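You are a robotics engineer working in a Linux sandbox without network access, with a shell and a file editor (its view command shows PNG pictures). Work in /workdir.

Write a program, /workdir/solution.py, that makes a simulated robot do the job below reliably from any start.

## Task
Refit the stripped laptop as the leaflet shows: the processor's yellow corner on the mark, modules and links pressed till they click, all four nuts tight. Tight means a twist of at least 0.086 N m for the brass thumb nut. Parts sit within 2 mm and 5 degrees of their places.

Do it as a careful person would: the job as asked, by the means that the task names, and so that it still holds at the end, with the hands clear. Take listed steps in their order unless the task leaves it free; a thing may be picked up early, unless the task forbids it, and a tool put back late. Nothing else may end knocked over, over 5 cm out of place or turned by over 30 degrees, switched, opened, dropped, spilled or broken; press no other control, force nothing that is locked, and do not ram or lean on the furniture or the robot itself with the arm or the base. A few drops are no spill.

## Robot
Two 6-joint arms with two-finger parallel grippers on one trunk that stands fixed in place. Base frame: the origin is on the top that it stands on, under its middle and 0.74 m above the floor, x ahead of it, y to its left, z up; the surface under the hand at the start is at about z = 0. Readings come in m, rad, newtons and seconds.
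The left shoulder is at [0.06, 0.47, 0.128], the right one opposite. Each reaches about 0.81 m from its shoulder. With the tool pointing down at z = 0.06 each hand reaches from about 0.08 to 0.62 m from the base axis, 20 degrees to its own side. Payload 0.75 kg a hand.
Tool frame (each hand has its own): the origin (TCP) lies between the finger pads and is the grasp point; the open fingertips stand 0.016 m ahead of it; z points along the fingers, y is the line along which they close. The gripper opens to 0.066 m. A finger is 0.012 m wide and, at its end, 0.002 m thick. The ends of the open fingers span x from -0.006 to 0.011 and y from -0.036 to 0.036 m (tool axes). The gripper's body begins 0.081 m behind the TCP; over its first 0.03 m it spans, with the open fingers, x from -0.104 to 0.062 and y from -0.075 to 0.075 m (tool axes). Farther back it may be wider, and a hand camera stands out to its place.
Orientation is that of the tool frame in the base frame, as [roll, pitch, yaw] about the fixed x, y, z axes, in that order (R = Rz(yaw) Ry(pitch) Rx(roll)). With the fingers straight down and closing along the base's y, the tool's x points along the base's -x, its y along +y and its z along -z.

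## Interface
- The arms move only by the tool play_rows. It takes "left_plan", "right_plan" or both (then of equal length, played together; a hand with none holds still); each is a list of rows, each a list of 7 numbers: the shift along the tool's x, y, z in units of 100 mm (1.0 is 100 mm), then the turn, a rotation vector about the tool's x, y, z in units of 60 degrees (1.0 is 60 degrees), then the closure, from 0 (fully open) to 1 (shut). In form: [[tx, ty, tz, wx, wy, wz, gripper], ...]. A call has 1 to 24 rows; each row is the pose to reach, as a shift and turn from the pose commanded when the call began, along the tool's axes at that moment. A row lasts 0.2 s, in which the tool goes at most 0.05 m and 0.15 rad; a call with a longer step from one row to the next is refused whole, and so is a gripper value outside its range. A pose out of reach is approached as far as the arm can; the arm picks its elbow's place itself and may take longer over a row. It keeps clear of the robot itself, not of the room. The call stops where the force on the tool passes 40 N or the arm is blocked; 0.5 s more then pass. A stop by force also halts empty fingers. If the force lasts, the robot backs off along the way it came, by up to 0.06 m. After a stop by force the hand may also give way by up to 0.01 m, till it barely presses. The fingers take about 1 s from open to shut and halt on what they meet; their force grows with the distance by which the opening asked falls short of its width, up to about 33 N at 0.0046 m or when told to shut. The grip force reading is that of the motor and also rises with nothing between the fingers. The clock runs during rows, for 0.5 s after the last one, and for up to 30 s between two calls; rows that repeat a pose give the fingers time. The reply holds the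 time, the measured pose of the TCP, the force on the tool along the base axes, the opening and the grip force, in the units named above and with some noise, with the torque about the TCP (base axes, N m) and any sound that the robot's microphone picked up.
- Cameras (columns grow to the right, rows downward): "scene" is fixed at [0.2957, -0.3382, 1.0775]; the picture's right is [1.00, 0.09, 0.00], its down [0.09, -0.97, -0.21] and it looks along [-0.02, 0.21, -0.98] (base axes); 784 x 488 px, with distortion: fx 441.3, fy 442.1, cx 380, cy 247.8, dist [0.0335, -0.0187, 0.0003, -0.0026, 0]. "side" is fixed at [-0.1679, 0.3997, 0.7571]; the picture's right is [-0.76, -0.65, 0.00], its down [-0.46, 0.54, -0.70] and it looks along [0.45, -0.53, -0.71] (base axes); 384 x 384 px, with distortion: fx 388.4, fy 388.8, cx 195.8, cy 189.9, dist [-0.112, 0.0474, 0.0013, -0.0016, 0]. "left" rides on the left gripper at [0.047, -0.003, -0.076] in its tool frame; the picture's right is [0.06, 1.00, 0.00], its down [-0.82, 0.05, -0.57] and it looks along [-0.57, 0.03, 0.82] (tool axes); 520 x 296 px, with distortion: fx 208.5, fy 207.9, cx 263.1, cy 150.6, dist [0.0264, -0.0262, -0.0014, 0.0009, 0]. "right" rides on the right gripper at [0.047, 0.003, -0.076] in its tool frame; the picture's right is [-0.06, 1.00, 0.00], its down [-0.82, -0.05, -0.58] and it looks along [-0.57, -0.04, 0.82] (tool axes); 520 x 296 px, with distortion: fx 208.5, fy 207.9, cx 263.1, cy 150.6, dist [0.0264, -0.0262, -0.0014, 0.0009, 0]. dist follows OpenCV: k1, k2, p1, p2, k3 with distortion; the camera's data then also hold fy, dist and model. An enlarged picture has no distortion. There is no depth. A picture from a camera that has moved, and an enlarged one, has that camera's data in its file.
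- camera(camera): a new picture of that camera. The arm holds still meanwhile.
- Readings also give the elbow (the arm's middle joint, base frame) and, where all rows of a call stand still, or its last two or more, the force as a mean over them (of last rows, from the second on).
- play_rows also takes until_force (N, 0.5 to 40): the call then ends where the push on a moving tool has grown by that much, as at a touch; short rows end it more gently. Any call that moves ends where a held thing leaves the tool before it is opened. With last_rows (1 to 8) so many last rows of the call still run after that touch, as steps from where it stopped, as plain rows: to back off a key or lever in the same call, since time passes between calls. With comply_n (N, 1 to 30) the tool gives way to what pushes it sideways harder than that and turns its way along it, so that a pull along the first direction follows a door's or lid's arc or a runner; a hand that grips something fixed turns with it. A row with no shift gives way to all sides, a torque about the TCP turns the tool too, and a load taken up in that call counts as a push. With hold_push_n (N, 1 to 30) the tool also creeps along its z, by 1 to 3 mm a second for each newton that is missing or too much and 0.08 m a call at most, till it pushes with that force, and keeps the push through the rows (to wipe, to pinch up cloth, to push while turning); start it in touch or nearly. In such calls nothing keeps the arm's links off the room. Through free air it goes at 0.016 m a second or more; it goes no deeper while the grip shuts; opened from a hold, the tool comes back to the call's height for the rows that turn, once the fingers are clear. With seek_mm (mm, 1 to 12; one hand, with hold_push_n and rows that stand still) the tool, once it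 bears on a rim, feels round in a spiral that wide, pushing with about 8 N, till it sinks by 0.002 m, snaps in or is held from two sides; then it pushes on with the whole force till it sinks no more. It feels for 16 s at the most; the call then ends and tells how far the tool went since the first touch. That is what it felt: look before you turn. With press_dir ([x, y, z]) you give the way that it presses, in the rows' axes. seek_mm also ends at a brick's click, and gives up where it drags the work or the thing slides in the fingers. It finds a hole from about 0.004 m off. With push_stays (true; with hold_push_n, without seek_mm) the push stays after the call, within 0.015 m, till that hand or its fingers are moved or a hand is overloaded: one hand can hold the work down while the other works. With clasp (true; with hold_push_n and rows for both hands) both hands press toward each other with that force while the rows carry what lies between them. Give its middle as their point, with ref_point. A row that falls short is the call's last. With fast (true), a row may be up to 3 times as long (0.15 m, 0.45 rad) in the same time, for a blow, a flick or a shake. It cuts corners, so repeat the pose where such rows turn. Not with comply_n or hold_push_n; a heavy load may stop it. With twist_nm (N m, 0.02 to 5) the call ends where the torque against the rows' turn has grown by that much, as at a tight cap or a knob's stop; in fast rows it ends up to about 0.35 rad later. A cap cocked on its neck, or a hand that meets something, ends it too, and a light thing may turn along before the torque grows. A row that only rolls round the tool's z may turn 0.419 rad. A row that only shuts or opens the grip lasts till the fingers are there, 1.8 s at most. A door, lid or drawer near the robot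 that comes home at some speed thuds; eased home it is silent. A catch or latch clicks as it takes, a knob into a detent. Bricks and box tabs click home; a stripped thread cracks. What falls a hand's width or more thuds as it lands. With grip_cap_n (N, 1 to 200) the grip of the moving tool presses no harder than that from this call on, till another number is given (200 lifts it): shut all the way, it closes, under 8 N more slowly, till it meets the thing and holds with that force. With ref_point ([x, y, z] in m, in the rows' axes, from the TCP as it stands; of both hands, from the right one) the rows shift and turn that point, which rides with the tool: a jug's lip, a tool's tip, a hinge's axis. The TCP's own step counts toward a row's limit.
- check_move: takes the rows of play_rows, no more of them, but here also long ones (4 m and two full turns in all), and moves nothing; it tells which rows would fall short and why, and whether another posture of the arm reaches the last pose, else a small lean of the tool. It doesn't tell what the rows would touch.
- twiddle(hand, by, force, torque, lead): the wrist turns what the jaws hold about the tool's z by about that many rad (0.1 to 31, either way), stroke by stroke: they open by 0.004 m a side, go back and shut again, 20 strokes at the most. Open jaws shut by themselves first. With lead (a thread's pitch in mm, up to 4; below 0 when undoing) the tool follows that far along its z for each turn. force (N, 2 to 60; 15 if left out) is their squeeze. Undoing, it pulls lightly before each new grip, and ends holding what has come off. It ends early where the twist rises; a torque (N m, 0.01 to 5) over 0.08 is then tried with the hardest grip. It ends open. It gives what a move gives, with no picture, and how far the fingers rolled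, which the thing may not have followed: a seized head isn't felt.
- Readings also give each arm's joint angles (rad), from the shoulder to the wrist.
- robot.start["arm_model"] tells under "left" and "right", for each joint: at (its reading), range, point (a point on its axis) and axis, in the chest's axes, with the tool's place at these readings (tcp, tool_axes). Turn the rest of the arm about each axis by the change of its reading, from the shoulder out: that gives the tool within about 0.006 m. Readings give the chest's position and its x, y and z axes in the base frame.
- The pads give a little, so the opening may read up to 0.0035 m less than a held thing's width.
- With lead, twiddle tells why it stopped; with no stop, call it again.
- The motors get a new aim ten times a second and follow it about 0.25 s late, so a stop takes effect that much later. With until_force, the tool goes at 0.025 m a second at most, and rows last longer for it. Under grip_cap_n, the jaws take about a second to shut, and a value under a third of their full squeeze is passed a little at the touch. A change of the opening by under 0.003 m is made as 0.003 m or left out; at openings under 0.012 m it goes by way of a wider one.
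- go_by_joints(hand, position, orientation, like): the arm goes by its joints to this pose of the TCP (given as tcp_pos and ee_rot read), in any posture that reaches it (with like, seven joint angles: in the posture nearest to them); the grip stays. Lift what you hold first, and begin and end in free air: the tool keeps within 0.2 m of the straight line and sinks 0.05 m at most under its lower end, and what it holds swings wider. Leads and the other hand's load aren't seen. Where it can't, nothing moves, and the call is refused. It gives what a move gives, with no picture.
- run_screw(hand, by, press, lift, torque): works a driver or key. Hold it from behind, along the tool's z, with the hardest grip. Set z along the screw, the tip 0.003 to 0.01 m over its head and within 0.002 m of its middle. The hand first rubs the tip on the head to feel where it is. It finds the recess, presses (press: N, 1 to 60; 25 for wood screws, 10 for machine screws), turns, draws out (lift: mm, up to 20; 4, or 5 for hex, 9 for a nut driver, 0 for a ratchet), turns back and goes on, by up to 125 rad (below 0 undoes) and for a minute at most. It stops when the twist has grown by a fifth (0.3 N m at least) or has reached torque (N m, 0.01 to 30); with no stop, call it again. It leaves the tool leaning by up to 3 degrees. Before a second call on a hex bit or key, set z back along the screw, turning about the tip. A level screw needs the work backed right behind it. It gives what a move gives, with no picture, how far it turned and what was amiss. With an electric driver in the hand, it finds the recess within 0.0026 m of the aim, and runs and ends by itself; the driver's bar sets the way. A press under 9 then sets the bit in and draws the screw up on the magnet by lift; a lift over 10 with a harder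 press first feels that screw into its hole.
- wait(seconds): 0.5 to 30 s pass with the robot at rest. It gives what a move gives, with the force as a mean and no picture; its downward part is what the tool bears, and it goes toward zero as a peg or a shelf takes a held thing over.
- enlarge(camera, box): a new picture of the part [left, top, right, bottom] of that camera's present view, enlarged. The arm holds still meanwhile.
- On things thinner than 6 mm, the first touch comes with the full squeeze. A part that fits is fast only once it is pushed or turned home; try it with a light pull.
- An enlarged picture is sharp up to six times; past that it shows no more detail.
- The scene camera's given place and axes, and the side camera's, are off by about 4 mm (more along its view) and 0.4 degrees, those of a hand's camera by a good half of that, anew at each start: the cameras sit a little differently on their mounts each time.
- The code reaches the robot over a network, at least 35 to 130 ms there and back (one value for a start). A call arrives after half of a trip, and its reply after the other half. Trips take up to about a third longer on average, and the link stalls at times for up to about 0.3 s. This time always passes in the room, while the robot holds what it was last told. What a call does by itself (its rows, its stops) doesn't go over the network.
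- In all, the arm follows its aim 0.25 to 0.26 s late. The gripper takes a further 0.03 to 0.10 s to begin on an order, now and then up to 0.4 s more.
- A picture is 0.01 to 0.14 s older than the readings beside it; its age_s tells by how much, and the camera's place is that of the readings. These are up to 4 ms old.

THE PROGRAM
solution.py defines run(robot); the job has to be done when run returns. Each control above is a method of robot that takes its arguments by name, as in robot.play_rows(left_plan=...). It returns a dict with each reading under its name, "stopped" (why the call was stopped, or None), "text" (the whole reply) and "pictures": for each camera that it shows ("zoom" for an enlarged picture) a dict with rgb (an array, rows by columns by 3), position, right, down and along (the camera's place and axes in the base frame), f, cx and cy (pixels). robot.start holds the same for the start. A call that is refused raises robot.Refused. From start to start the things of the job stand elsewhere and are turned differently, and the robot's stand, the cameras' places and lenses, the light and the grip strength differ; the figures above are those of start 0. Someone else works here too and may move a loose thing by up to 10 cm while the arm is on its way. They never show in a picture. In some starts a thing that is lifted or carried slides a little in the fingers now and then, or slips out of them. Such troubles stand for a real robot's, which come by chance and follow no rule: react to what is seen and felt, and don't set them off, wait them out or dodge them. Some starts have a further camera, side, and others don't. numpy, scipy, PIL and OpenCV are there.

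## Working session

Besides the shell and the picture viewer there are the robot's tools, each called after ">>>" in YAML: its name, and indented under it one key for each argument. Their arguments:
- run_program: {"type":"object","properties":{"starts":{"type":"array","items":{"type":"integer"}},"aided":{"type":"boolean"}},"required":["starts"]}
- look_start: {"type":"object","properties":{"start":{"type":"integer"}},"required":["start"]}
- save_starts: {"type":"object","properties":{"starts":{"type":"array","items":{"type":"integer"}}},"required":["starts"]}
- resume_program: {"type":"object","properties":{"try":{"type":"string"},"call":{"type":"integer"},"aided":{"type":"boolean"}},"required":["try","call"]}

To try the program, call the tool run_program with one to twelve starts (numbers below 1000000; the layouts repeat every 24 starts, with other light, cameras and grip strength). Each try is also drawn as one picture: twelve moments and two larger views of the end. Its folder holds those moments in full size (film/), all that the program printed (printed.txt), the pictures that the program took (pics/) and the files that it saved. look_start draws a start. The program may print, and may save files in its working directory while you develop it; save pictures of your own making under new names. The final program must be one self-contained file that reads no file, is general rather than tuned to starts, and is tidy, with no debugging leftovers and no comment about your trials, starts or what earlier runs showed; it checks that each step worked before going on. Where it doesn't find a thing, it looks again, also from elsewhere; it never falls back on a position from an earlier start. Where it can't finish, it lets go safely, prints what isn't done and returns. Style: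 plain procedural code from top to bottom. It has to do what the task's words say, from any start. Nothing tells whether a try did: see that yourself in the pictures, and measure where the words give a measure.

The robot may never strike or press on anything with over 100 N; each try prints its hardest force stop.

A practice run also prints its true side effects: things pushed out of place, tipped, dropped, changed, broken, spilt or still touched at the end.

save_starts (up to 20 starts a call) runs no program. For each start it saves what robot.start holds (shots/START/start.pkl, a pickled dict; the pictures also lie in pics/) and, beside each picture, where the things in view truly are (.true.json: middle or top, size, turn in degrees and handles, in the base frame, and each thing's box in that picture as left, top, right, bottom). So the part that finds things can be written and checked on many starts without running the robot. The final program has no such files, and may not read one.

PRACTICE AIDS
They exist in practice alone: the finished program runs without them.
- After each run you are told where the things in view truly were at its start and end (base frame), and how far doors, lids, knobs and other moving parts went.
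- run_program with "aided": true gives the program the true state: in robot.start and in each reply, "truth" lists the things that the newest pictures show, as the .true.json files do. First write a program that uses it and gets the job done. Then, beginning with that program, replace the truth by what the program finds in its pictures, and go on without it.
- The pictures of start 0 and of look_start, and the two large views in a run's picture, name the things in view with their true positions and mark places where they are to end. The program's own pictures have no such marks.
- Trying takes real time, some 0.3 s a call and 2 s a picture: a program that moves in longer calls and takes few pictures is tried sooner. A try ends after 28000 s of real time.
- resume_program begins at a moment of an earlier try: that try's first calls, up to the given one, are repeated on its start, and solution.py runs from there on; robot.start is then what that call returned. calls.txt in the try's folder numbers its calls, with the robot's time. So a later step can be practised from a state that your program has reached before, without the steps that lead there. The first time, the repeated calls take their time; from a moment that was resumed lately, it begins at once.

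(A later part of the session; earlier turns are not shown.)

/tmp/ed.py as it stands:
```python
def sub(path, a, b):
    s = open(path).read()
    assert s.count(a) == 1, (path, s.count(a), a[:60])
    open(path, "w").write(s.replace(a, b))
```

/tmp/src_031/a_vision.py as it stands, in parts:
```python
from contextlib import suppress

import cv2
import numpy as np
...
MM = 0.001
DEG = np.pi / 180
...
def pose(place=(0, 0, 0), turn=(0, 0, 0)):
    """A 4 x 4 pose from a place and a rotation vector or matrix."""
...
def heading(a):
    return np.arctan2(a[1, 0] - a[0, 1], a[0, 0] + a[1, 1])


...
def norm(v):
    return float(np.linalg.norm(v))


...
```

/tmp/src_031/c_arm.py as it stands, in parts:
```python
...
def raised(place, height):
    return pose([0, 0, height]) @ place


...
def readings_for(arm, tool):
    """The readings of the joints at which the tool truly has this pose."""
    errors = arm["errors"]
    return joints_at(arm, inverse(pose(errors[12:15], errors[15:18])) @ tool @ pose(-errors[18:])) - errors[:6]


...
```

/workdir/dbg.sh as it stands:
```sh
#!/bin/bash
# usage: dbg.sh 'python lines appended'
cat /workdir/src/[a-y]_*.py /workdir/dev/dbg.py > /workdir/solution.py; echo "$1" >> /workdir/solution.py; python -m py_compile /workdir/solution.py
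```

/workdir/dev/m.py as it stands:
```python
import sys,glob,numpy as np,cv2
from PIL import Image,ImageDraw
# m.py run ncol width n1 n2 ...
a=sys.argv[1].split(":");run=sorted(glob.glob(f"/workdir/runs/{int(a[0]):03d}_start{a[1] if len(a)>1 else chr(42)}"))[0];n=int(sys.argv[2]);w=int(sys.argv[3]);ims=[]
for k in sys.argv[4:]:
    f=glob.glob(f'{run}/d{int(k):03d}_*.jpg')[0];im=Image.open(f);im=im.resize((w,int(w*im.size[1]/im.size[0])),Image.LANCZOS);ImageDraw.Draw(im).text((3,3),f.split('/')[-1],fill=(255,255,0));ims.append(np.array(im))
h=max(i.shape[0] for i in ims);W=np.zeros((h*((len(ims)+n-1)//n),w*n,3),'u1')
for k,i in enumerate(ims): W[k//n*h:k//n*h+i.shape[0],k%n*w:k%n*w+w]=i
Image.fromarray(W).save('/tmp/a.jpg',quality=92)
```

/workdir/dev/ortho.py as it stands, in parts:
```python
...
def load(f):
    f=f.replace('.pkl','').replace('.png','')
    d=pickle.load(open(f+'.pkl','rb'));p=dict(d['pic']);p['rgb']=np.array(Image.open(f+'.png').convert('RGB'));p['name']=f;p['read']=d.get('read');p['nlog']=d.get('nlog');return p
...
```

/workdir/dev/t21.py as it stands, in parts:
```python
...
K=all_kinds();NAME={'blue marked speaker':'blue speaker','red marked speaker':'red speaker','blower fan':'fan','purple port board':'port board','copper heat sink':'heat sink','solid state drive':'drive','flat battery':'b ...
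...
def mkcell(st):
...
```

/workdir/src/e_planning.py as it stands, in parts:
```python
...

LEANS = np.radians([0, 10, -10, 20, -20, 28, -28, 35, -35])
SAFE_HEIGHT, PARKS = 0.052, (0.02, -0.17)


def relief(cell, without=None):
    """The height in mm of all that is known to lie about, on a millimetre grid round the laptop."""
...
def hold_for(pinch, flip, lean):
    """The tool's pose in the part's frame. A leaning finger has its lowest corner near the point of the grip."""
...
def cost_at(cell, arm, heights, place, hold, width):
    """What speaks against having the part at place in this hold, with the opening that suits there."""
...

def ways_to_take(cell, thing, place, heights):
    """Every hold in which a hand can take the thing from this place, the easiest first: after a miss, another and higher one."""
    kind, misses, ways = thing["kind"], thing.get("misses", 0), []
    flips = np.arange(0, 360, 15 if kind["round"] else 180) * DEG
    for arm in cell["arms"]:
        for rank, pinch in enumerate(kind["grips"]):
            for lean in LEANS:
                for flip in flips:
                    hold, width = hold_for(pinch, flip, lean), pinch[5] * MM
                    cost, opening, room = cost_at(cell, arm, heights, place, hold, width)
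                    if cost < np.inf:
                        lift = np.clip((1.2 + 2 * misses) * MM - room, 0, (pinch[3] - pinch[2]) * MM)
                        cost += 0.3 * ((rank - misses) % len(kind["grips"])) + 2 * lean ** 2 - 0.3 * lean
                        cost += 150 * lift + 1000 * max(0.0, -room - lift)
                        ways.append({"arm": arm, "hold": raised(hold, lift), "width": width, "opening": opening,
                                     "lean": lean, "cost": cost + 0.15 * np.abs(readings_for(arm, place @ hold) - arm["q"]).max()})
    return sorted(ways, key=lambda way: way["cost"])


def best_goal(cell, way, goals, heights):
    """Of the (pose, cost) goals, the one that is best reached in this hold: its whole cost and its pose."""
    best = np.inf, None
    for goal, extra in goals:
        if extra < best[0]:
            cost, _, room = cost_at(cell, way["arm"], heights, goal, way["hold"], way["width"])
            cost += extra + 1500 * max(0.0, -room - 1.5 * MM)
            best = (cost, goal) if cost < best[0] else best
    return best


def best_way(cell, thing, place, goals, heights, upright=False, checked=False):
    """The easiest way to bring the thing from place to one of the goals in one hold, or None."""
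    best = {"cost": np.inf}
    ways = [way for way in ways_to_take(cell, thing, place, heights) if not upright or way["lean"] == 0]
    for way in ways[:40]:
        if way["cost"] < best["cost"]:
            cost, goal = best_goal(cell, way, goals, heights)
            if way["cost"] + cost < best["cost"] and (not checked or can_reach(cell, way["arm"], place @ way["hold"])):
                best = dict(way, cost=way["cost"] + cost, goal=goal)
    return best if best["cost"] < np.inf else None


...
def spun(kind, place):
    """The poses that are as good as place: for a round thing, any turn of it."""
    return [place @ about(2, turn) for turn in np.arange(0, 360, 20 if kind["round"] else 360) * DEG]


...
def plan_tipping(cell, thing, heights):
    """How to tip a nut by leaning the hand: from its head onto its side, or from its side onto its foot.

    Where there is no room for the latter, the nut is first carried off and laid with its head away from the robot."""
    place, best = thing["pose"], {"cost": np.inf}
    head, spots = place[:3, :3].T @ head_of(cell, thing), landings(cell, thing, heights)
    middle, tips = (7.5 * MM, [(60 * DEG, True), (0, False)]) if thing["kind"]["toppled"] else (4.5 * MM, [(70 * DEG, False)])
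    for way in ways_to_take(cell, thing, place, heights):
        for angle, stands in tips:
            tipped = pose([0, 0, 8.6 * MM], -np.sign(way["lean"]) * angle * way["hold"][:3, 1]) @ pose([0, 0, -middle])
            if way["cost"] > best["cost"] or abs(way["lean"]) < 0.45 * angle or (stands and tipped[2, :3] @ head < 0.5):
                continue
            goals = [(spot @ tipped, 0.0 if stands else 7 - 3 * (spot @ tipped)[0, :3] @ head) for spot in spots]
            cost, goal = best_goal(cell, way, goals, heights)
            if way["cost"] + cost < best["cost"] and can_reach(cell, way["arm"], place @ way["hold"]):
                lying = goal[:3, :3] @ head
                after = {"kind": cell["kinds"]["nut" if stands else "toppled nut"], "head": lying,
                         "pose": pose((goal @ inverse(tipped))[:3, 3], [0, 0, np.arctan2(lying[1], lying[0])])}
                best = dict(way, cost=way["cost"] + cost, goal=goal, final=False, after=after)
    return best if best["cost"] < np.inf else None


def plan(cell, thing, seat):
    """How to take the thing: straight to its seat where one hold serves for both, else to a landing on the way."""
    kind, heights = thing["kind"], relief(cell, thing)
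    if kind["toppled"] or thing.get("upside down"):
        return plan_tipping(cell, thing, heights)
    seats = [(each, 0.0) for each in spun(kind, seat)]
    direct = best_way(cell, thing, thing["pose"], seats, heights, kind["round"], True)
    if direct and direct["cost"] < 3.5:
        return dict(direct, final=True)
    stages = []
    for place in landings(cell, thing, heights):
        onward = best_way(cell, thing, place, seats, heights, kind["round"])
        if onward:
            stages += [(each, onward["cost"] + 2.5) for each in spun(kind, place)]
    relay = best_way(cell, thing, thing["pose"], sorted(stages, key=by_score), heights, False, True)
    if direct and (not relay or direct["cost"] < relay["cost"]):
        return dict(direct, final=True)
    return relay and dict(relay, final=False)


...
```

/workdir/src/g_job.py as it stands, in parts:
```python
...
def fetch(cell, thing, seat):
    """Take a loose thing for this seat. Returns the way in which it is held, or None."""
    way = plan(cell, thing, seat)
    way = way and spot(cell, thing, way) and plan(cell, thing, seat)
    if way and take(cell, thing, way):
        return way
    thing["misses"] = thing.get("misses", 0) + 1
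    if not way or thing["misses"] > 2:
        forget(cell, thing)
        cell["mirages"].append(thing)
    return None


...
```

```bash
cd /workdir && F='opening|travel|learn|park|match other|steer|check_move'; awk '/===== red link/,/===== yellow/' runs/031_start54/log.txt | grep -v -E "$F" | cut -c1-210 | head -70; echo; awk '/===== port board/,/===== processor/' runs/031_start68/log.txt | grep -v -E "$F" | cut -c1-210 | head -70
```

```text
1906   2502  ===== red link 0
1911   2502   plan red link [363.2 -86.1 4.7 h110.4 t0.2] right lean 20 cost 1.1 final True open 38 hold [-0.  -3.9 20.5] goal [-0.0 -29.0 22.6 h0.0 t0.0] 0s
1918   2513    recognise redlink [364.9 -87.5 6.4 h-69.0 t0.0] s0.70 d [-1.9 -1.2  1.7][   0.2   -0.1 -179.4] d220_rredlink
1918   2513   spot -> True
1924   2513   plan red link [364.9 -87.5 6.4 h-69.0 t0.0] right lean 10 cost 0.9 final True open 38 hold [-0.  -3.1 19.1] goal [-0.0 -29.0 22.6 h0.0 t0.0] 0s
1926   2522      REPLY play_rows None {'right hand out of reach, approached as far as the arm can': "row 3 (row 3: the arm would meet the robot's body; short by 0.001 m and 0.14 rad)"}
1928   2522    match redlink [363.8 -86.8 6.5 h-68.9 t0.6] s0.69 d [-1.  -0.8  0.1][ 0.6 -0.1  0.1] d221_redlink
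1936   2530       REPLY play_rows None {'right hand out of reach, approached as far as the arm can': "row 1 (row 1: the arm would meet the robot's body; short by 0.003 m and 0.0 rad)"}
1936   2530    grip -> False
1937   2532   take -> False
1943   2532   plan red link [363.8 -86.8 6.5 h-68.9 t0.6] right lean 10 cost 1.5 final True open 38 hold [ 0.   3.1 20.7] goal [-0.0 -29.0 22.6 h0.0 t0.0] 0s
1950   2543    recognise redlink [365.2 -87.1 5.3 h-69.0 t0.0] s0.72 d [ 0.7  1.1 -1.1][-0.6  0.1 -0.1] d222_rredlink
1950   2543   spot -> True
1957   2543   plan red link [365.2 -87.1 5.3 h-69.0 t0.0] right lean 10 cost 1.5 final True open 38 hold [-0.  -3.1 20.7] goal [-0.0 -29.0 22.6 h0.0 t0.0] 0s
1958   2551      REPLY play_rows None {'right hand out of reach, approached as far as the arm can': "row 24 (row 24: the arm would meet the robot's body; short by 0.001 m and 0.105 rad)"}
1960   2551    match redlink [363.5 -86.9 5.6 h-68.9 t0.3] s0.68 d [-0.8 -1.5  0.3][-0.1 -0.3  0.2] d223_redlink
1970   2561       REPLY play_rows None {'right hand out of reach, approached as far as the arm can': "row 1 (row 1: the arm would meet the robot's body; short by 0.005 m and 0.0 rad)"}
1970   2561    grip -> False
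1971   2563   take -> False
1976   2563   plan red link [363.5 -86.9 5.6 h-68.9 t0.3] right lean 10 cost 1.2 final True open 38 hold [ 0.   3.1 20.7] goal [-0.0 -29.0 22.6 h0.0 t0.0] 0s
1983   2574    recognise redlink [365.3 -87.1 5.5 h-69.0 t0.0] s0.73 d [ 0.9  1.6 -0.2][ 0.1  0.2 -0.2] d224_rredlink
1983   2574   spot -> True
1989   2574   plan red link [365.3 -87.1 5.5 h-69.0 t0.0] right lean 10 cost 1.2 final True open 38 hold [-0.  -3.1 20.7] goal [-0.0 -29.0 22.6 h0.0 t0.0] 0s
1990   2581      REPLY play_rows None {'right hand out of reach, approached as far as the arm can': "row 24 (row 24: the arm would meet the robot's body; short by 0.001 m and 0.105 rad)"}
1992   2582    match redlink [363.7 -87.0 6.5 h-69.0 t0.5] s0.67 d [-0.7 -1.5  1. ][ 0.5 -0.1 -0. ] d225_redlink
2001   2590       REPLY play_rows None {'right hand out of reach, approached as far as the arm can': "row 1 (row 1: the arm would meet the robot's body; short by 0.004 m and 0.0 rad)"}
2001   2590    grip -> False
2002   2592   take -> False
2009   2602    survey 0s d226_survey redlink0.58
2024   2606    survey 2s d229_survey redlink0.58 redlink0.48 redlink0.48
2039   2617    survey 3s d232_survey redlink0.58 redlink0.49 redlink0.48
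2046   2629    survey 0s d233_survey redlink0.62 redlink0.58 redlink0.49
2051   2635    survey 0s d234_survey redlink0.62 redlink0.58 redlink0.49
2056   2642    survey 0s d235_survey redlink0.62 redlink0.58 redlink0.49
2061   2649    survey 0s d236_survey redlink0.62 redlink0.58 redlink0.49
2066   2654    survey 0s d237_survey redlink0.62 redlink0.58 redlink0.49
2071   2659    survey 0s d238_survey redlink0.62 redlink0.58 redlink0.49
2076   2664    survey 0s d239_survey redlink0.62 redlink0.58 redlink0.49
2081   2669    survey 0s d240_survey redlink0.62 redlink0.58 redlink0.49
2086   2674    survey 0s d241_survey redlink0.62 redlink0.58 redlink0.49
2091   2682    survey 0s d242_survey redlink0.62 redlink0.58 redlink0.49
2096   2686    survey 0s d243_survey redlink0.62 redlink0.58 redlink0.49
2101   2693        adopt redlink [-0.4 -29.7 18.4 h180.0 t1.7] [0.59]
2101   2693    survey 1s d244_survey redlink0.62 redlink0.59 redlink0.58
2101   2693   search -> True 14s
2102   2693   plan red link [-0.4 -29.7 18.4 h180.0 t1.7] right lean 10 cost 0.2 final True open 38 hold [-0.  -3.1 19.5] goal [-0.0 -29.0 22.6 h0.0 t0.0] 0s
2107   2698    recognise redlink [0.2 -30.3 16.3 h-179.9 t0.0] s0.24 d [-0.6  0.6 -2.1][1.  1.3 0.2] d245_rredlink
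2107   2698   spot -> False
2112   2707    survey 0s d246_survey redlink0.49
2127   2715    survey 2s d249_survey redlink0.49 redlink0.48 redlink0.45
2142   2726    survey 2s d252_survey redlink0.49 redlink0.48 redlink0.46
2149   2739    survey 1s d253_survey redlink0.49 redlink0.48 redlink0.46
2155   2750    survey 0s d254_survey redlink0.49 redlink0.48 redlink0.46
2160   2758    survey 0s d255_survey redlink0.49 redlink0.48 redlink0.46
2167   2768    survey 0s d256_survey redlink0.49 redlink0.48 redlink0.46
2174   2778    survey 0s d257_survey redlink0.49 redlink0.48 redlink0.46
2181   2787    survey 0s d258_survey redlink0.49 redlink0.48 redlink0.46
2188   2798    survey 0s d259_survey redlink0.49 redlink0.48 redlink0.46
2194   2808    survey 0s d260_survey redlink0.49 redlink0.48 redlink0.46
2200   2818    survey 0s d261_survey redlink0.49 redlink0.48 redlink0.46
2207   2827    survey 0s d262_survey redlink0.49 redlink0.48 redlink0.46
2214   2840    survey 0s d263_survey redlink0.49 redlink0.48 redlink0.46
2222   2856    survey 0s d264_survey redlink0.49 redlink0.48 redlink0.46
2230   2869    survey 0s d265_survey redlink0.65 redlink0.49 redlink0.48
2237   2877    survey 0s d266_survey redlink0.65 redlink0.49 redlink0.48
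2244   2885    survey 0s d267_survey redlink0.65 redlink0.49 redlink0.48
2251   2893    survey 0s d268_survey redlink0.65 redlink0.49 redlink0.48
2258   2902    survey 0s d269_survey redlink0.65 redlink0.49 redlink0.48
2265   2912    survey 0s d270_survey redlink0.65 redlink0.49 redlink0.48
2272   2922    survey 0s d271_survey redlink0.65 redlink0.49 redlink0.48

 446    533  ===== port board 0
 447    533   plan port board [315.3 2.3 10.7 h-0.0 t0.0] right lean 0 cost 0.2 final True open 48 hold [21.6  0.  19.8] goal [129.0 10.0 17.0 h0.0 t0.0] 0s
 452    539    recognise portboard [313.7 0.9 15.0 h-0.1 t0.1] s0.71 d [-1.5 -1.5  4.3][ 0.  -0.1 -0.1] d094_rportboard
 452    539   spot -> True
 453    539   plan port board [313.8 0.9 15.0 h-0.1 t0.1] right lean 0 cost 0.0 final True open 48 hold [21.6  0.  19.8] goal [129.0 10.0 17.0 h0.0 t0.0] 0s
 456    542    match portboard [314.0 0.9 15.0 h-0.1 t0.2] s0.64 d [ 0.2  0.1 -0. ][ 0.  -0.1  0. ] d095_portboard
 465    550     lower 1 off [ 0.6 -0.7  0.6] rot [-0.1  0.   0.1] F [0.4 1.  1.9]
 466    551    grip -> True
 467    553   take -> True
 473    558    match portboard [127.0 20.0 59.4 h-2.1 t1.9] s-0.21 d [-0.7  0.5  0.3][-0.8  0.2 -1.1] d097_portboard
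 473    558    match portboard [130.3 19.3 64.2 h-1.1 t1.1] s-0.11 d [ 2.5 -0.1  5.2][-1.5 -0.4  0. ] d098_portboard
 476    561    lower 0 off [-0.6  3.2 37.8] rot [ 0.2 -0.4 -0.5] F [ 0.   0.5 13.6]
 481    564    match portboard [128.2 13.7 50.3 h0.2 t1.6] s-0.23 d [-0.9  1.   0.2][-0.   1.1  0.5] d100_portboard
 481    564    match portboard [132.1 13.5 54.1 h-3.6 t12.3] s-0.20 d [3.  0.9 4.1][  5.5 -11.3  -3.3] d101_portboard
 483    566    lower 0 off [ 2.8 -5.  28. ] rot [-0.3  0.8 -0.4] F [-1.4 -7.  13. ]
 488    568    match portboard [132.3 13.5 44.0 h-0.0 t0.4] s-0.16 d [ 1.1 -0.2 -0. ][ 0.2  0.  -0. ] d103_portboard
 488    568    match portboard [137.9 14.6 45.9 h-0.9 t10.5] s-0.09 d [6.8 0.8 1.8][ 3.9  9.6 -1. ] d104_portboard
 493    573    match portboard [129.6 10.1 87.7 h-1.0 t0.3] s-0.19 d [0.7 0.2 0.1][ 0.   0.2 -0.8] d106_portboard
 493    573    match portboard [132.5 8.5 96.2 h-0.2 t6.1] s-0.14 d [ 3.6 -1.4  8.6][ 0.7  5.9 -0. ] d107_portboard
 497    576    lower 0 off [ 0.9  0.1 24.9] rot [ 0.2 -0.1 -0.2] F [-0.1 -1.3  9.6]
 502    579    match portboard [131.4 10.2 40.4 h1.6 t0.7] s-0.12 d [ 1.4 -0.6 -0.2][0.1 0.7 1.7] d109_portboard
 502    579    match portboard [133.1 11.3 41.0 h-1.5 t4.5] s-0.12 d [3.1 0.4 0.4][ 1.5  4.2 -1.4] d110_portboard
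 504    581    lower 0 off [ 0.8 -2.9 20.1] rot [-0.2  0.4 -0. ] F [-3.2 -7.2  9.7]
 509    584    match portboard [130.2 8.7 39.8 h-0.8 t0.2] s-0.20 d [-0.3  0.1  0. ][ 0.7  0.4 -0.5] d112_portboard
 509    584    match portboard [131.9 9.1 40.0 h-0.8 t3.0] s-0.15 d [1.4 0.5 0.3][ 2.6  2.4 -0.5] d113_portboard
 525    597    lower 2 off [ 0.5 -1.1  8.1] rot [-0.1 -0.1  0. ] F [ 0.6 -1.6  5.5]
 530    600    match portboard [129.8 9.6 41.7 h1.6 t0.6] s-0.15 d [ 0.3 -0.9 -0.1][-0.4 -0.1  1.7] d115_portboard
 530    600    match portboard [124.6 9.8 39.3 h0.2 t7.9] s-0.17 d [-5.  -0.7 -2.5][ 4.5 -6.4  0.3] d116_portboard
 536    604    match portboard [127.2 10.5 87.5 h0.2 t0.6] s-0.19 d [ 0.4 -0.2 -0.1][ 0.3 -0.1  0.2] d118_portboard
 536    604    match portboard [125.0 10.9 90.7 h-0.7 t6.2] s-0.16 d [-1.7  0.1  3.1][ 0.5  6.  -0.7] d119_portboard
 546    612    lower 3 off [ 1.1 -0.8  5.2] rot [-0.1  0.2  0. ] F [-0.5 -1.9  5.5]
 551    616    match portboard [128.1 9.6 41.9 h1.3 t1.0] s-0.17 d [-0.1 -0.7 -0. ][0.2 1.1 1.3] d121_portboard
 551    616    match portboard [125.5 10.2 37.8 h-0.3 t0.2] s-0.10 d [-2.6 -0.1 -4.1][-0.2  0.1 -0.2] d122_portboard
 560    623    lower 4 off [0.1 1.2 4.6] rot [-0.2 -0.2 -0.2] F [-0.5 -1.1 13.5]
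 565    626    match portboard [127.5 9.6 42.6 h0.8 t0.5] s-0.19 d [ 0.2 -0.7 -0.1][-0.3  0.1  1. ] d124_portboard
 565    626    match portboard [127.8 10.2 39.1 h0.2 t3.5] s-0.03 d [ 0.5 -0.1 -3.6][0.7 3.5 0.4] d125_portboard
 575    634    lower 4 off [0.6 0.  4.9] rot [-0.  0.  0.] F [-1.7 -1.7 10.4]
 575    634   put -> False
 583    642    match portboard [130.7 10.1 19.6 h-0.7 t0.7] s0.01 d [1.7 0.1 2.6][-0.7 -0.2 -0.7] d127_portboard
 583    642    match portboard [129.3 9.9 20.5 h0.2 t1.4] s0.00 d [-0.4 -0.4 -1.4][-0.2 -1.4  0.3] d128_portboard
 583    642   inspect -> [inf inf inf inf]
 583    642   settle False true in its socket
 584    642   plan port board [130.7 10.1 19.6 h-0.7 t0.7] right lean 0 cost 0.0 final True open 48 hold [21.6  0.  19.8] goal [129.0 10.0 17.0 h0.0 t0.0] 0s
 588    645    recognise portboard [140.9 10.1 19.9 h0.2 t10.8] s0.34 d [10.2  0.1  0.2][  1.7 -10.5   0.7] d129_rportboard
 588    645   spot -> True
 589    645   plan port board [142.7 10.1 20.7 h-0.1 t6.3] right lean 0 cost 0.0 final True open 48 hold [21.6  0.  19.8] goal [129.0 10.0 17.0 h0.0 t0.0] 0s
 592    649    match portboard [143.0 9.9 20.7 h-0.2 t6.1] s0.68 d [ 0.3 -0.2 -0.1][-0.2  0.2 -0.1] d130_portboard
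 601    657     lower 1 off [-0. -0.  0.] rot [ 0.  -0.3 -0.2] F [0.5 0.7 1.7]
 602    658    grip -> True
 603    660   take -> True
 608    663    match portboard [128.3 10.3 41.8 h0.0 t0.2] s0.64 d [-0.1 -0.  -0.1][-0.2  0.   0. ] d132_portboard
 618    671    lower 5 off [ 0.4 -0.1  0.5] rot [-0. -0. -0.] F [-1.5 -1.5 10.6]
 618    671   put -> True
 626    679    match portboard [129.0 10.4 17.4 h-0.1 t0.3] s0.68 d [-0.   0.4  0.4][ 0.3  0.1 -0.1] d134_portboard
 626    679    match portboard [129.0 10.4 17.4 h-0.1 t0.3] s0.68 d [-0.2  0.  -0.1][ 0.4  0.1 -0.1] d135_portboard
 626    679   inspect -> [0.4 0.4 0.1 0.3]
 626    679   settle True None
 626    679  RESULT port board 0 True [129.0 10.4 17.4 h-0.1 t0.3] 
 626    679  ===== processor 0
```

```bash
cd /workdir && python dev/m.py 31:68 3 520 95 96 97 98 103 127 && sed -n '/ 466 /,/ 483 /p' runs/031_start68/log.txt | cut -c1-200
```

```text
 466    551     opening 0.0 -> 31.2 grip 33.0
 466    551    grip -> True
 467    553   take -> True
 469    556    travel None off [ 8.8  1.  17.7] rot [ 1.7 -1.4  0.8] F [-2.6 -5.  25.9]
 471    556    learn right True share 0.61 tip moved [-0.1 -0.1  0.1][-0.  0. -0.] d096_learn
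 473    558    match portboard [127.0 20.0 59.4 h-2.1 t1.9] s-0.21 d [-0.7  0.5  0.3][-0.8  0.2 -1.1] d097_portboard
 473    558    match portboard [130.3 19.3 64.2 h-1.1 t1.1] s-0.11 d [ 2.5 -0.1  5.2][-1.5 -0.4  0. ] d098_portboard
 476    561    steer False 3 off [-0.6  3.2 26.5] rot [ 0.2 -0.4 -0.5] F [ 0.   0.5 13.6]
 476    561    lower 0 off [-0.6  3.2 37.8] rot [ 0.2 -0.4 -0.5] F [ 0.   0.5 13.6]
 477    562    travel None off [ 0.3  1.4 11.4] rot [ 0.3 -0.5 -0.1] F [-7.4 -8.2 23.9]
 479    562    learn right True share 0.65 tip moved [ 0.1 -0.1  0.1][0. 0. 0.] d099_learn
 481    564    match portboard [128.2 13.7 50.3 h0.2 t1.6] s-0.23 d [-0.9  1.   0.2][-0.   1.1  0.5] d100_portboard
 481    564    match portboard [132.1 13.5 54.1 h-3.6 t12.3] s-0.20 d [3.  0.9 4.1][  5.5 -11.3  -3.3] d101_portboard
 483    566    steer False 2 off [ 2.8 -5.  16.7] rot [-0.3  0.8 -0.4] F [-1.4 -7.  13. ]
```

View /tmp/a.jpg

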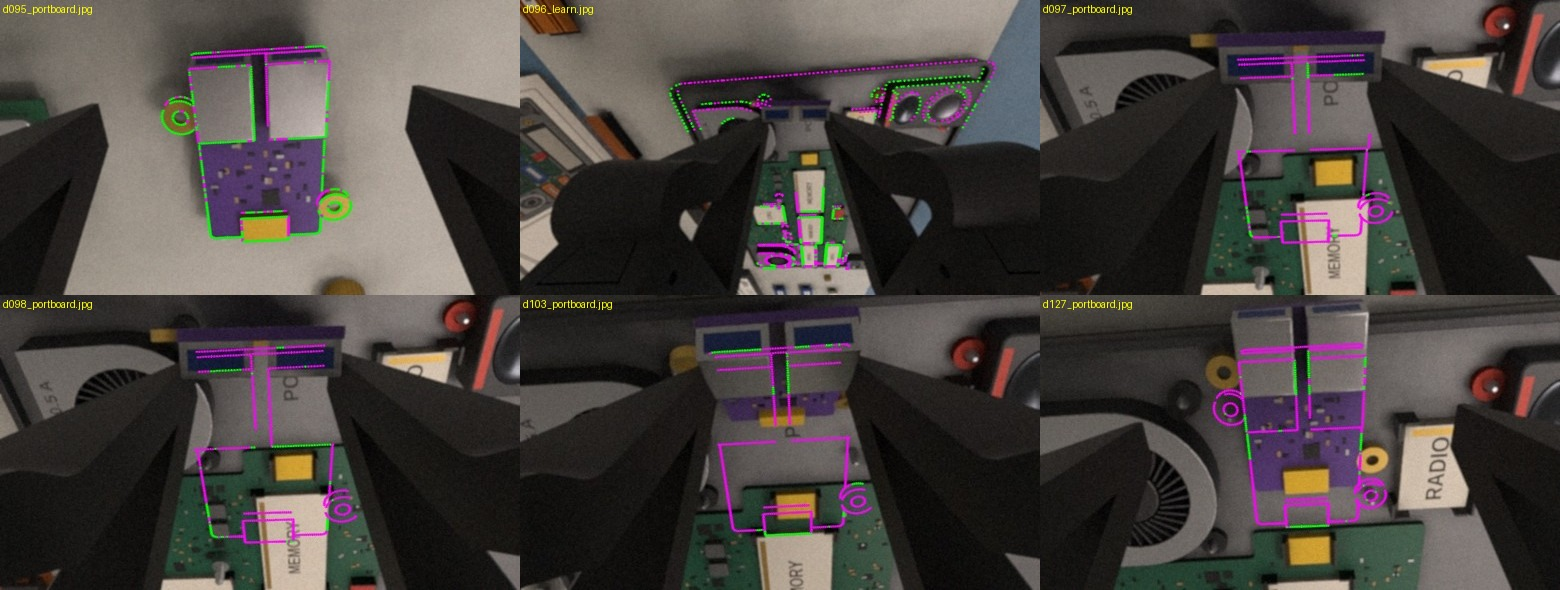

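```bash
cd /workdir && cp -r src /tmp/src_032 && cat > /tmp/e1.py <<'E'
exec(open("/tmp/ed.py").read())
p="/workdir/src/e_planning.py"
sub(p,'''LEANS = np.radians([0, 10, -10, 20, -20, 28, -28, 35, -35])
''','''LEANS = np.radians([0, 10, -10, 20, -20, 28, -28, 35, -35])
# Stances of the hand: its lean, and its skew against the sides that it grips. The bold ones serve where no other does.
UPRIGHT, USUAL = [(0.0, 0.0)], [(lean, 0.0) for lean in LEANS]
BOLD = np.radians([(lean, skew) for lean in (35, -35, 42, -42, 48, -48) for skew in (0, 20, -20)])
''')
a=open(p).read(); i=a.index("def ways_to_take"); j=a.index("def best_goal")
a=a[:i]+'''def ways_to_take(cell, thing, place, heights, stances):
    """Every hold in which a hand can take the thing from this place, the easiest first: after a miss, another and higher one."""
    kind, misses, ways = thing["kind"], thing.get("misses", []), []
    flips = np.arange(0, 360, 15 if kind["round"] else 180) * DEG
    for arm, (rank, pinch), (lean, skew), flip in product(cell["arms"], enumerate(kind["grips"]), stances, flips):
        hold, width = hold_for(pinch, flip + skew, lean), pinch[5] * MM
        cost, opening, room = cost_at(cell, arm, heights, place, hold, width)
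        if cost < np.inf:
            lift = np.clip((1.2 + 2 * len(misses)) * MM - room, 0, (pinch[3] - pinch[2]) * MM)
            cost += 0.3 * ((rank - len(misses)) % len(kind["grips"])) + sum(norm(tool - place @ hold) < 0.35 for tool in misses)
            cost += 2 * lean ** 2 - 0.3 * lean + abs(skew) * (3 if opening > width + 0.013 else 30)
            cost += 150 * lift + 1000 * max(0.0, -room - lift)
            ways.append({"arm": arm, "hold": raised(hold, lift), "width": width, "opening": opening,
                         "lean": lean, "cost": cost + 0.15 * np.abs(readings_for(arm, place @ hold) - arm["q"]).max()})
    return sorted(ways, key=lambda way: way["cost"])


'''+a[j:]
open(p,"w").write(a)
sub(p,"def best_way(cell, thing, place, goals, heights, upright=False, checked=False):","def best_way(cell, thing, place, goals, heights, stances, checked=True):")
sub(p,'''    ways = [way for way in ways_to_take(cell, thing, place, heights) if not upright or way["lean"] == 0]
    for way in ways[:40]:''','''    for way in ways_to_take(cell, thing, place, heights, stances)[:40]:''')
sub(p,"for way in ways_to_take(cell, thing, place, heights):","for way in ways_to_take(cell, thing, place, heights, USUAL):")
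sub(p,'''    seats = [(each, 0.0) for each in spun(kind, seat)]
    direct = best_way(cell, thing, thing["pose"], seats, heights, kind["round"], True)''','''    seats, stances = [(each, 0.0) for each in spun(kind, seat)], UPRIGHT if kind["round"] else USUAL
    direct = best_way(cell, thing, thing["pose"], seats, heights, stances)''')
sub(p,'''onward = best_way(cell, thing, place, seats, heights, kind["round"])''','''onward = best_way(cell, thing, place, seats, heights, stances, checked=False)''')
sub(p,'''    relay = best_way(cell, thing, thing["pose"], sorted(stages, key=by_score), heights, False, True)
    if direct and (not relay or direct["cost"] < relay["cost"]):
        return dict(direct, final=True)
''','''    stages.sort(key=by_score)
    relay = best_way(cell, thing, thing["pose"], stages, heights, USUAL)
    if direct and (not relay or direct["cost"] < relay["cost"]):
        return dict(direct, final=True)
    relay = relay or best_way(cell, thing, thing["pose"], stages, heights, BOLD)
''')
p="/workdir/src/g_job.py"
sub(p,'''    thing["misses"] = thing.get("misses", 0) + 1
    if not way or thing["misses"] > 2:
''','''    if way:
        thing.setdefault("misses", []).append(thing["pose"] @ way["hold"])
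    if not way or len(thing["misses"]) > 2:
''')
sub("/workdir/src/a_vision.py","from contextlib import suppress\n","from contextlib import suppress\nfrom itertools import product\n")
E
python /tmp/e1.py && grep -n "misses" src/*.py | cut -c1-150 && cat dev/lib.py && cat > dev/t81.py <<'E'
exec(open("/workdir/dev/t21.py").read().split("if __name__")[0])
out=pickle.load(open("/tmp/mc1.pkl","rb"))+pickle.load(open("/tmp/mc2.pkl","rb"))
for st,n,T,c in out+[(4,"blue speaker",pose([.079,.327,0],[0,0,94*DEG]),9)]:
    if c<3.5: continue
    cell=mkcell(st); th=[t for t in cell["loose"] if t["kind"]["name"]==n][0]; th.update(kind=K[n],pose=T); t0=time.time()
    w=plan(cell,th,cell['laptop']@pose(np.array(K[n]['seats'][0])*MM))
    print(st,n[:4],(T[:3,3]/MM).round(),round(heading(T)/DEG),round(c,1),w and (w["arm"]["hand"],round(w["lean"]/DEG),round(np.arctan2(w["hold"][0,1],w["hold"][1,1])/DEG),round(w["cost"],1),w["final"],round(w["opening"]/MM)),round(time.time()-t0,1),flush=True)
E
python dev/t81.py
```

```text
src/e_planning.py:88:    kind, misses, ways = thing["kind"], thing.get("misses", []), []
src/e_planning.py:94:            lift = np.clip((1.2 + 2 * len(misses)) * MM - room, 0, (pinch[3] - pinch[2]) * MM)
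src/e_planning.py:95:            cost += 0.3 * ((rank - len(misses)) % len(kind["grips"])) + sum(norm(tool - place @ hold) < 0.35 for tool in misses)
src/g_job.py:319:        thing.setdefault("misses", []).append(thing["pose"] @ way["hold"])
src/g_job.py:320:    if not way or len(thing["misses"]) > 2:
import sys, glob, pickle, time
src = "".join(open(f).read() for f in sorted(glob.glob("/workdir/src/[a-y]_*.py")))
exec(compile(src, "src", "exec"))
from PIL import Image, ImageDraw
np.set_printoptions(precision=1, suppress=True, linewidth=200)
def rundir(r):
    a = r.split(":"); return sorted(glob.glob(f"/workdir/runs/{int(a[0]):03d}_start{a[1] if len(a) > 1 else '*'}"))[0]
def ld(r, n):
    f = glob.glob(f"{rundir(r)}/d{int(n):03d}_*.pkl")[0]; d = pickle.load(open(f, "rb")); d["view"]["rgb"] = d["view"]["rgb"].astype(np.float32); d["file"] = f; return d
def cellof(r, n): return pickle.load(open(f"{rundir(r)}/cell{n}.pkl", "rb"))
def g(x): return f"{x[:3]/MM}{x[3:]/DEG}"
def overlay(view, model, T, covers=()):
    im = view["rgb"].clip(0, 255).astype("u1").copy()
    m = edge_matches(view, model, T, covers, 3)
    if m is not None:
        off, w, _ = edge_terms(m, T, 0.8)
        for p, ww, w0 in zip(m["spot"], w, m["weight"]):
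            cv2.circle(im, tuple(int(x) for x in p * 16), 10, (0, 255, 0) if ww > 0.4 * w0 else (255, 0, 255), -1, cv2.LINE_AA, 4)
    return im
def mont(ims, n, w, out="/tmp/a.jpg"):
    ims = [np.array(Image.fromarray(np.asarray(i).clip(0,255).astype("u1")).resize((w, int(w * i.shape[0] / i.shape[1])), Image.LANCZOS)) for i in ims]
    h = max(i.shape[0] for i in ims); W = np.zeros((h * ((len(ims) + n - 1) // n), w * n, 3), "u1")
    for k, i in enumerate(ims): W[k // n * h:k // n * h + i.shape[0], k % n * w:k % n * w + w] = i
    Image.fromarray(W).save(out, quality=92)
4 blue [ 78. 314.   0.] 94 inf ('left', 35, 110, np.float64(5.4), False, 50) 1.9
5 nut [16. 94.  0.] 140 inf ('left', 42, 120, np.float64(4.8), False, 31) 1.8
6 blue [ 20. 135.   0.] -24 inf ('left', 42, -70, np.float64(6.9), False, 50) 1.8
7 red  [  21. -134.    0.] 37 inf ('right', 42, 70, np.float64(5.2), False, 50) 1.9
10 red  [   8. -249.    0.] 30 inf ('right', -42, -110, np.float64(5.8), False, 50) 1.8
11 blue [ 12. 116.   0.] 127 inf ('left', 42, 110, np.float64(5.6), False, 50) 1.9
11 nut [54. 65.  0.] -139 3.8 ('left', -35, 0, np.float64(6.4), False, 26) 0.9
12 blue [ 17. 113.   0.] -7 inf ('left', 42, -20, np.float64(16.1), False, 66) 1.8
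19 blue [ 83. 302.   0.] -71 inf ('left', 42, -70, np.float64(5.6), False, 50) 1.8
21 red  [  -7. -218.    0.] 177 inf ('right', 42, -180, np.float64(5.3), False, 66) 2.0
23 nut [-11. 127.   0.] 59 inf ('left', -48, -135, np.float64(6.4), False, 31) 1.5
23 nut [ -2. 170.   0.] 37 inf ('left', 42, 15, np.float64(4.5), False, 31) 1.6
0 nut [ 14. 102.   0.] 48 inf ('left', -48, -150, np.float64(5.2), False, 31) 1.5
4 blue [ 89. 305.   0.] 107 inf ('left', 42, 110, np.float64(5.4), False, 50) 1.9
7 nut [  8. 122.   0.] 107 inf ('left', 42, 90, np.float64(4.8), False, 31) 1.6
9 blue [ 24. 315.   0.] 149 3.6 ('left', 35, -180, np.float64(5.0), True, 66) 1.6
10 red  [  33. -292.    0.] -11 inf ('right', 35, -20, np.float64(15.9), False, 66) 1.8
10 red  [  24. -298.    0.] 0 3.8 ('right', 28, 0, np.float64(4.0), True, 66) 1.6
11 blue [ 9. 90.  0.] 127 inf ('left', 42, 110, np.float64(6.2), False, 50) 1.8
12 blue [  4. 106.   0.] 8 inf ('left', 42, -20, np.float64(17.4), False, 66) 1.8
12 blue [ 15. 124.   0.] 6 inf ('left', 42, -20, np.float64(16.1), False, 66) 1.8
15 red  [  42. -319.    0.] -119 inf ('right', 42, -160, np.float64(15.9), False, 66) 1.9
16 blue [13. 70.  0.] -109 inf ('left', 42, -110, np.float64(7.6), False, 50) 1.7
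21 red  [  13. -142.    0.] 161 3.6 ('right', 35, -180, np.float64(3.8), True, 66) 1.7
22 red  [  25. -103.    0.] -158 inf ('right', -48, 70, np.float64(7.1), False, 50) 1.9
22 red  [  34. -131.    0.] -141 inf ('right', 42, -110, np.float64(4.9), False, 50) 2.0
4 blue [ 79. 327.   0.] 94 9 ('left', 42, 110, np.float64(6.0), False, 50) 1.8
```

```bash
cd /workdir && ./dbg.sh '
ORDER[:] = {52: ORDER[:2], 56: [ORDER[0], ORDER[1], ("nut", 0)]}.get(START, [("red link", 0)])
if START == 56:
    _bw = best_way
    _FORCE = {"blue speaker": [(-48*DEG, 0.0)], "red speaker": [(48*DEG, 20*DEG)], "nut": [(-48*DEG, 0.0)]}
    def best_way(cell, thing, place, goals, heights, stances, checked=True):
        outside = (np.abs(gap(cell["laptop"], thing["pose"])[:2]) > cell["bench"]["high"][:2]).any()
        if checked and outside:
            return _bw(cell, thing, place, goals, heights, _FORCE[thing["kind"]["name"]]) if stances is BOLD else None
        return _bw(cell, thing, place, goals, heights, stances, checked)
    def screw_on(cell, arm, seat):
        put_back(cell, arm); return True
'
```

```text
(no output)
```

>>> run_program:
  starts: [52,68,54,56]
  aided: true

```text
start 52: the program ran to its end; ended at 276 s after 217 calls; force stops 0; side effects: none; picture: runs/033_start52/film.png
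truly, at the start (base frame, m): blower fan middle [0.394, 0.191, 0.014], turned -90.0 degrees; blue marked speaker middle [0.154, 0.281, 0.01], turned 98.0 degrees; blower fan middle [0.394, -0.273, 0.014], turned -90.0 degrees; red marked speaker middle [0.02, -0.187, 0.006], turned 84.0 degrees; processor middle [0.381, -0.356, 0.017], turned -90.0 degrees; copper heat sink middle [0.464, -0.041, 0.017], turned -90.0 degrees; purple port board middle [0.306, -0.355, 0.02], turned -90.0 degrees; flat battery middle [0.535, 0.286, 0.013], turned -173.0 degrees; memory module middle [0.393, 0.289, 0.018], turned -90.0 degrees; solid state drive middle [0.473, -0.281, 0.019], turned -90.0 degrees; memory module middle [0.331, 0.289, 0.018], turned -90.0 degrees; solid state drive middle [0.473, -0.396, 0.019], turned -90.0 degrees; radio card middle [0.269, 0.289, 0.018], turned -90.0 degrees; yellow link middle [0.314, -0.45, 0.012], turned 170.0 degrees; red link middle [0.418, -0.447, 0.012], turned -155.0 degrees; brass thumb nut middle [0.202, 0.175, 0.013], turned -113.0 degrees
truly, at the end (base frame, m): blower fan middle [0.394, 0.191, 0.014], turned -90.0 degrees; blue marked speaker middle [0.233, 0.093, 0.023], turned -90.0 degrees; blower fan middle [0.394, -0.273, 0.014], turned -90.0 degrees; red marked speaker middle [0.234, -0.174, 0.023], turned -90.0 degrees; processor middle [0.381, -0.356, 0.017], turned -90.0 degrees; copper heat sink middle [0.464, -0.041, 0.017], turned -90.0 degrees; purple port board middle [0.306, -0.355, 0.02], turned -90.0 degrees; flat battery middle [0.535, 0.286, 0.013], turned -173.0 degrees; memory module middle [0.393, 0.289, 0.018], turned -90.0 degrees; solid state drive middle [0.473, -0.281, 0.019], turned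 -90.0 degrees; memory module middle [0.331, 0.289, 0.018], turned -90.0 degrees; solid state drive middle [0.473, -0.396, 0.019], turned -90.0 degrees; radio card middle [0.269, 0.289, 0.018], turned -90.0 degrees; yellow link middle [0.314, -0.45, 0.012], turned 170.0 degrees; red link middle [0.418, -0.447, 0.012], turned -155.0 degrees; brass thumb nut middle [0.202, 0.175, 0.013], turned -113.0 degrees
All parts are fitted.

start 68: the program ran to its end; ended at 195 s after 164 calls; force stops 0; side effects: none; picture: runs/033_start68/film.png
truly, at the start (base frame, m): blower fan middle [0.394, 0.191, 0.014], turned -90.0 degrees; blue marked speaker middle [0.193, 0.298, 0.014], turned 0.0 degrees; blower fan middle [0.365, -0.273, 0.014], turned 93.0 degrees; red marked speaker middle [0.293, -0.258, 0.014], turned -90.0 degrees; processor middle [0.381, -0.356, 0.017], turned -90.0 degrees; copper heat sink middle [0.464, -0.041, 0.017], turned -90.0 degrees; purple port board middle [0.306, -0.355, 0.02], turned -90.0 degrees; flat battery middle [0.474, 0.259, 0.015], turned -90.0 degrees; memory module middle [0.393, 0.289, 0.018], turned -90.0 degrees; solid state drive middle [0.473, -0.281, 0.019], turned -90.0 degrees; memory module middle [0.331, 0.289, 0.018], turned -90.0 degrees; solid state drive middle [0.473, -0.396, 0.019], turned -90.0 degrees; radio card middle [0.269, 0.289, 0.018], turned -90.0 degrees; yellow link middle [0.294, -0.491, 0.004], turned -19.0 degrees; red link middle [0.537, -0.29, 0.004], turned -17.0 degrees; brass thumb nut middle [0.284, 0.203, 0.013], turned -55.0 degrees
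truly, at the end (base frame, m): blower fan middle [0.394, 0.191, 0.014], turned -90.0 degrees; blue marked speaker middle [0.193, 0.298, 0.014], turned 0.0 degrees; blower fan middle [0.365, -0.273, 0.014], turned 93.0 degrees; red marked speaker middle [0.293, -0.258, 0.014], turned -90.0 degrees; processor middle [0.381, -0.356, 0.017], turned -90.0 degrees; copper heat sink middle [0.464, -0.041, 0.017], turned -90.0 degrees; purple port board middle [0.306, -0.355, 0.02], turned -90.0 degrees; flat battery middle [0.474, 0.259, 0.015], turned -90.0 degrees; memory module middle [0.393, 0.289, 0.018], turned -90.0 degrees; solid state drive middle [0.473, -0.281, 0.019], turned -90.0 degrees; memory module middle [0.331, 0.289, 0.018], turned -90.0 degrees; solid state drive middle [0.473, -0.396, 0.019], turned -90.0 degrees; radio card middle [0.269, 0.289, 0.018], turned -90.0 degrees; yellow link middle [0.294, -0.491, 0.004], turned -19.0 degrees; red link middle [0.276, -0.041, 0.027], turned -90.0 degrees; brass thumb nut middle [0.284, 0.203, 0.013], turned -55.0 degrees
All parts are fitted.

start 54: the program ran to its end; ended at 268 s after 224 calls; force stops 0; side effects: none; picture: runs/033_start54/film.png
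truly, at the start (base frame, m): blower fan middle [0.394, 0.141, 0.014], turned -90.0 degrees; blue marked speaker middle [0.085, 0.193, 0.006], turned -21.0 degrees; blower fan middle [0.539, -0.406, 0.011], turned 177.0 degrees; red marked speaker middle [0.293, -0.309, 0.014], turned -90.0 degrees; processor middle [0.381, -0.406, 0.017], turned -90.0 degrees; copper heat sink middle [0.464, -0.091, 0.017], turned -90.0 degrees; purple port board middle [0.306, -0.405, 0.02], turned -90.0 degrees; flat battery middle [0.474, 0.209, 0.015], turned -90.0 degrees; memory module middle [0.393, 0.239, 0.018], turned -90.0 degrees; solid state drive middle [0.473, -0.331, 0.019], turned -90.0 degrees; memory module middle [0.331, 0.239, 0.018], turned -90.0 degrees; solid state drive middle [0.473, -0.446, 0.019], turned -90.0 degrees; radio card middle [0.269, 0.239, 0.018], turned -90.0 degrees; yellow link middle [0.424, -0.292, 0.012], turned -96.0 degrees; red link middle [0.219, -0.454, 0.012], turned -159.0 degrees; brass thumb nut middle [0.203, 0.239, 0.013], turned 65.0 degrees
truly, at the end (base frame, m): blower fan middle [0.394, 0.141, 0.014], turned -90.0 degrees; blue marked speaker middle [0.085, 0.193, 0.006], turned -21.0 degrees; blower fan middle [0.539, -0.406, 0.011], turned 177.0 degrees; red marked speaker middle [0.293, -0.309, 0.014], turned -90.0 degrees; processor middle [0.381, -0.406, 0.017], turned -90.0 degrees; copper heat sink middle [0.464, -0.091, 0.017], turned -90.0 degrees; purple port board middle [0.306, -0.405, 0.02], turned -90.0 degrees; flat battery middle [0.474, 0.209, 0.015], turned -90.0 degrees; memory module middle [0.393, 0.239, 0.018], turned -90.0 degrees; solid state drive middle [0.473, -0.331, 0.019], turned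 -90.0 degrees; memory module middle [0.331, 0.239, 0.018], turned -90.0 degrees; solid state drive middle [0.473, -0.446, 0.019], turned -90.0 degrees; radio card middle [0.269, 0.239, 0.018], turned -90.0 degrees; yellow link middle [0.424, -0.292, 0.012], turned -96.0 degrees; red link middle [0.276, -0.091, 0.027], turned -90.0 degrees; brass thumb nut middle [0.203, 0.239, 0.013], turned 65.0 degrees
All parts are fitted.

start 56: the program ran to its end; ended at 3718 s after 2253 calls; force stops 0; side effects: none; picture: runs/033_start56/film.png
truly, at the start (base frame, m): blower fan middle [0.394, 0.141, 0.014], turned -90.0 degrees; blue marked speaker middle [0.293, 0.127, 0.014], turned -90.0 degrees; blower fan middle [0.335, -0.543, 0.011], turned 40.0 degrees; red marked speaker middle [0.293, -0.309, 0.014], turned -90.0 degrees; processor middle [0.381, -0.406, 0.017], turned -90.0 degrees; copper heat sink middle [0.464, -0.091, 0.017], turned -90.0 degrees; purple port board middle [0.306, -0.405, 0.02], turned -90.0 degrees; flat battery middle [0.474, 0.209, 0.015], turned -90.0 degrees; memory module middle [0.393, 0.239, 0.018], turned -90.0 degrees; solid state drive middle [0.473, -0.331, 0.019], turned -90.0 degrees; memory module middle [0.331, 0.239, 0.018], turned -90.0 degrees; solid state drive middle [0.473, -0.446, 0.019], turned -90.0 degrees; radio card middle [0.269, 0.239, 0.018], turned -90.0 degrees; yellow link middle [0.436, -0.509, 0.012], turned 81.0 degrees; red link middle [0.29, -0.45, 0.012], turned -117.0 degrees; brass thumb nut middle [0.128, 0.05, 0.005], turned 160.0 degrees
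truly, at the end (base frame, m): blower fan middle [0.394, 0.141, 0.014], turned -90.0 degrees; blue marked speaker middle [0.233, 0.043, 0.023], turned -90.0 degrees; blower fan middle [0.335, -0.544, 0.011], turned 40.0 degrees; red marked speaker middle [0.293, -0.309, 0.014], turned -90.0 degrees; processor middle [0.381, -0.406, 0.017], turned -90.0 degrees; copper heat sink middle [0.464, -0.091, 0.017], turned -90.0 degrees; purple port board middle [0.306, -0.405, 0.02], turned -90.0 degrees; flat battery middle [0.474, 0.209, 0.015], turned -90.0 degrees; memory module middle [0.393, 0.239, 0.018], turned -90.0 degrees; solid state drive middle [0.473, -0.331, 0.019], turned -90.0 degrees; memory module middle [0.331, 0.239, 0.018], turned -90.0 degrees; solid state drive middle [0.473, -0.446, 0.019], turned -90.0 degrees; radio card middle [0.269, 0.239, 0.018], turned -90.0 degrees; yellow link middle [0.436, -0.509, 0.012], turned 81.0 degrees; red link middle [0.29, -0.45, 0.012], turned -117.0 degrees; brass thumb nut middle [0.128, 0.05, 0.005], turned 160.0 degrees
Not done: a red speaker is not fitted; a nut is not fitted
```

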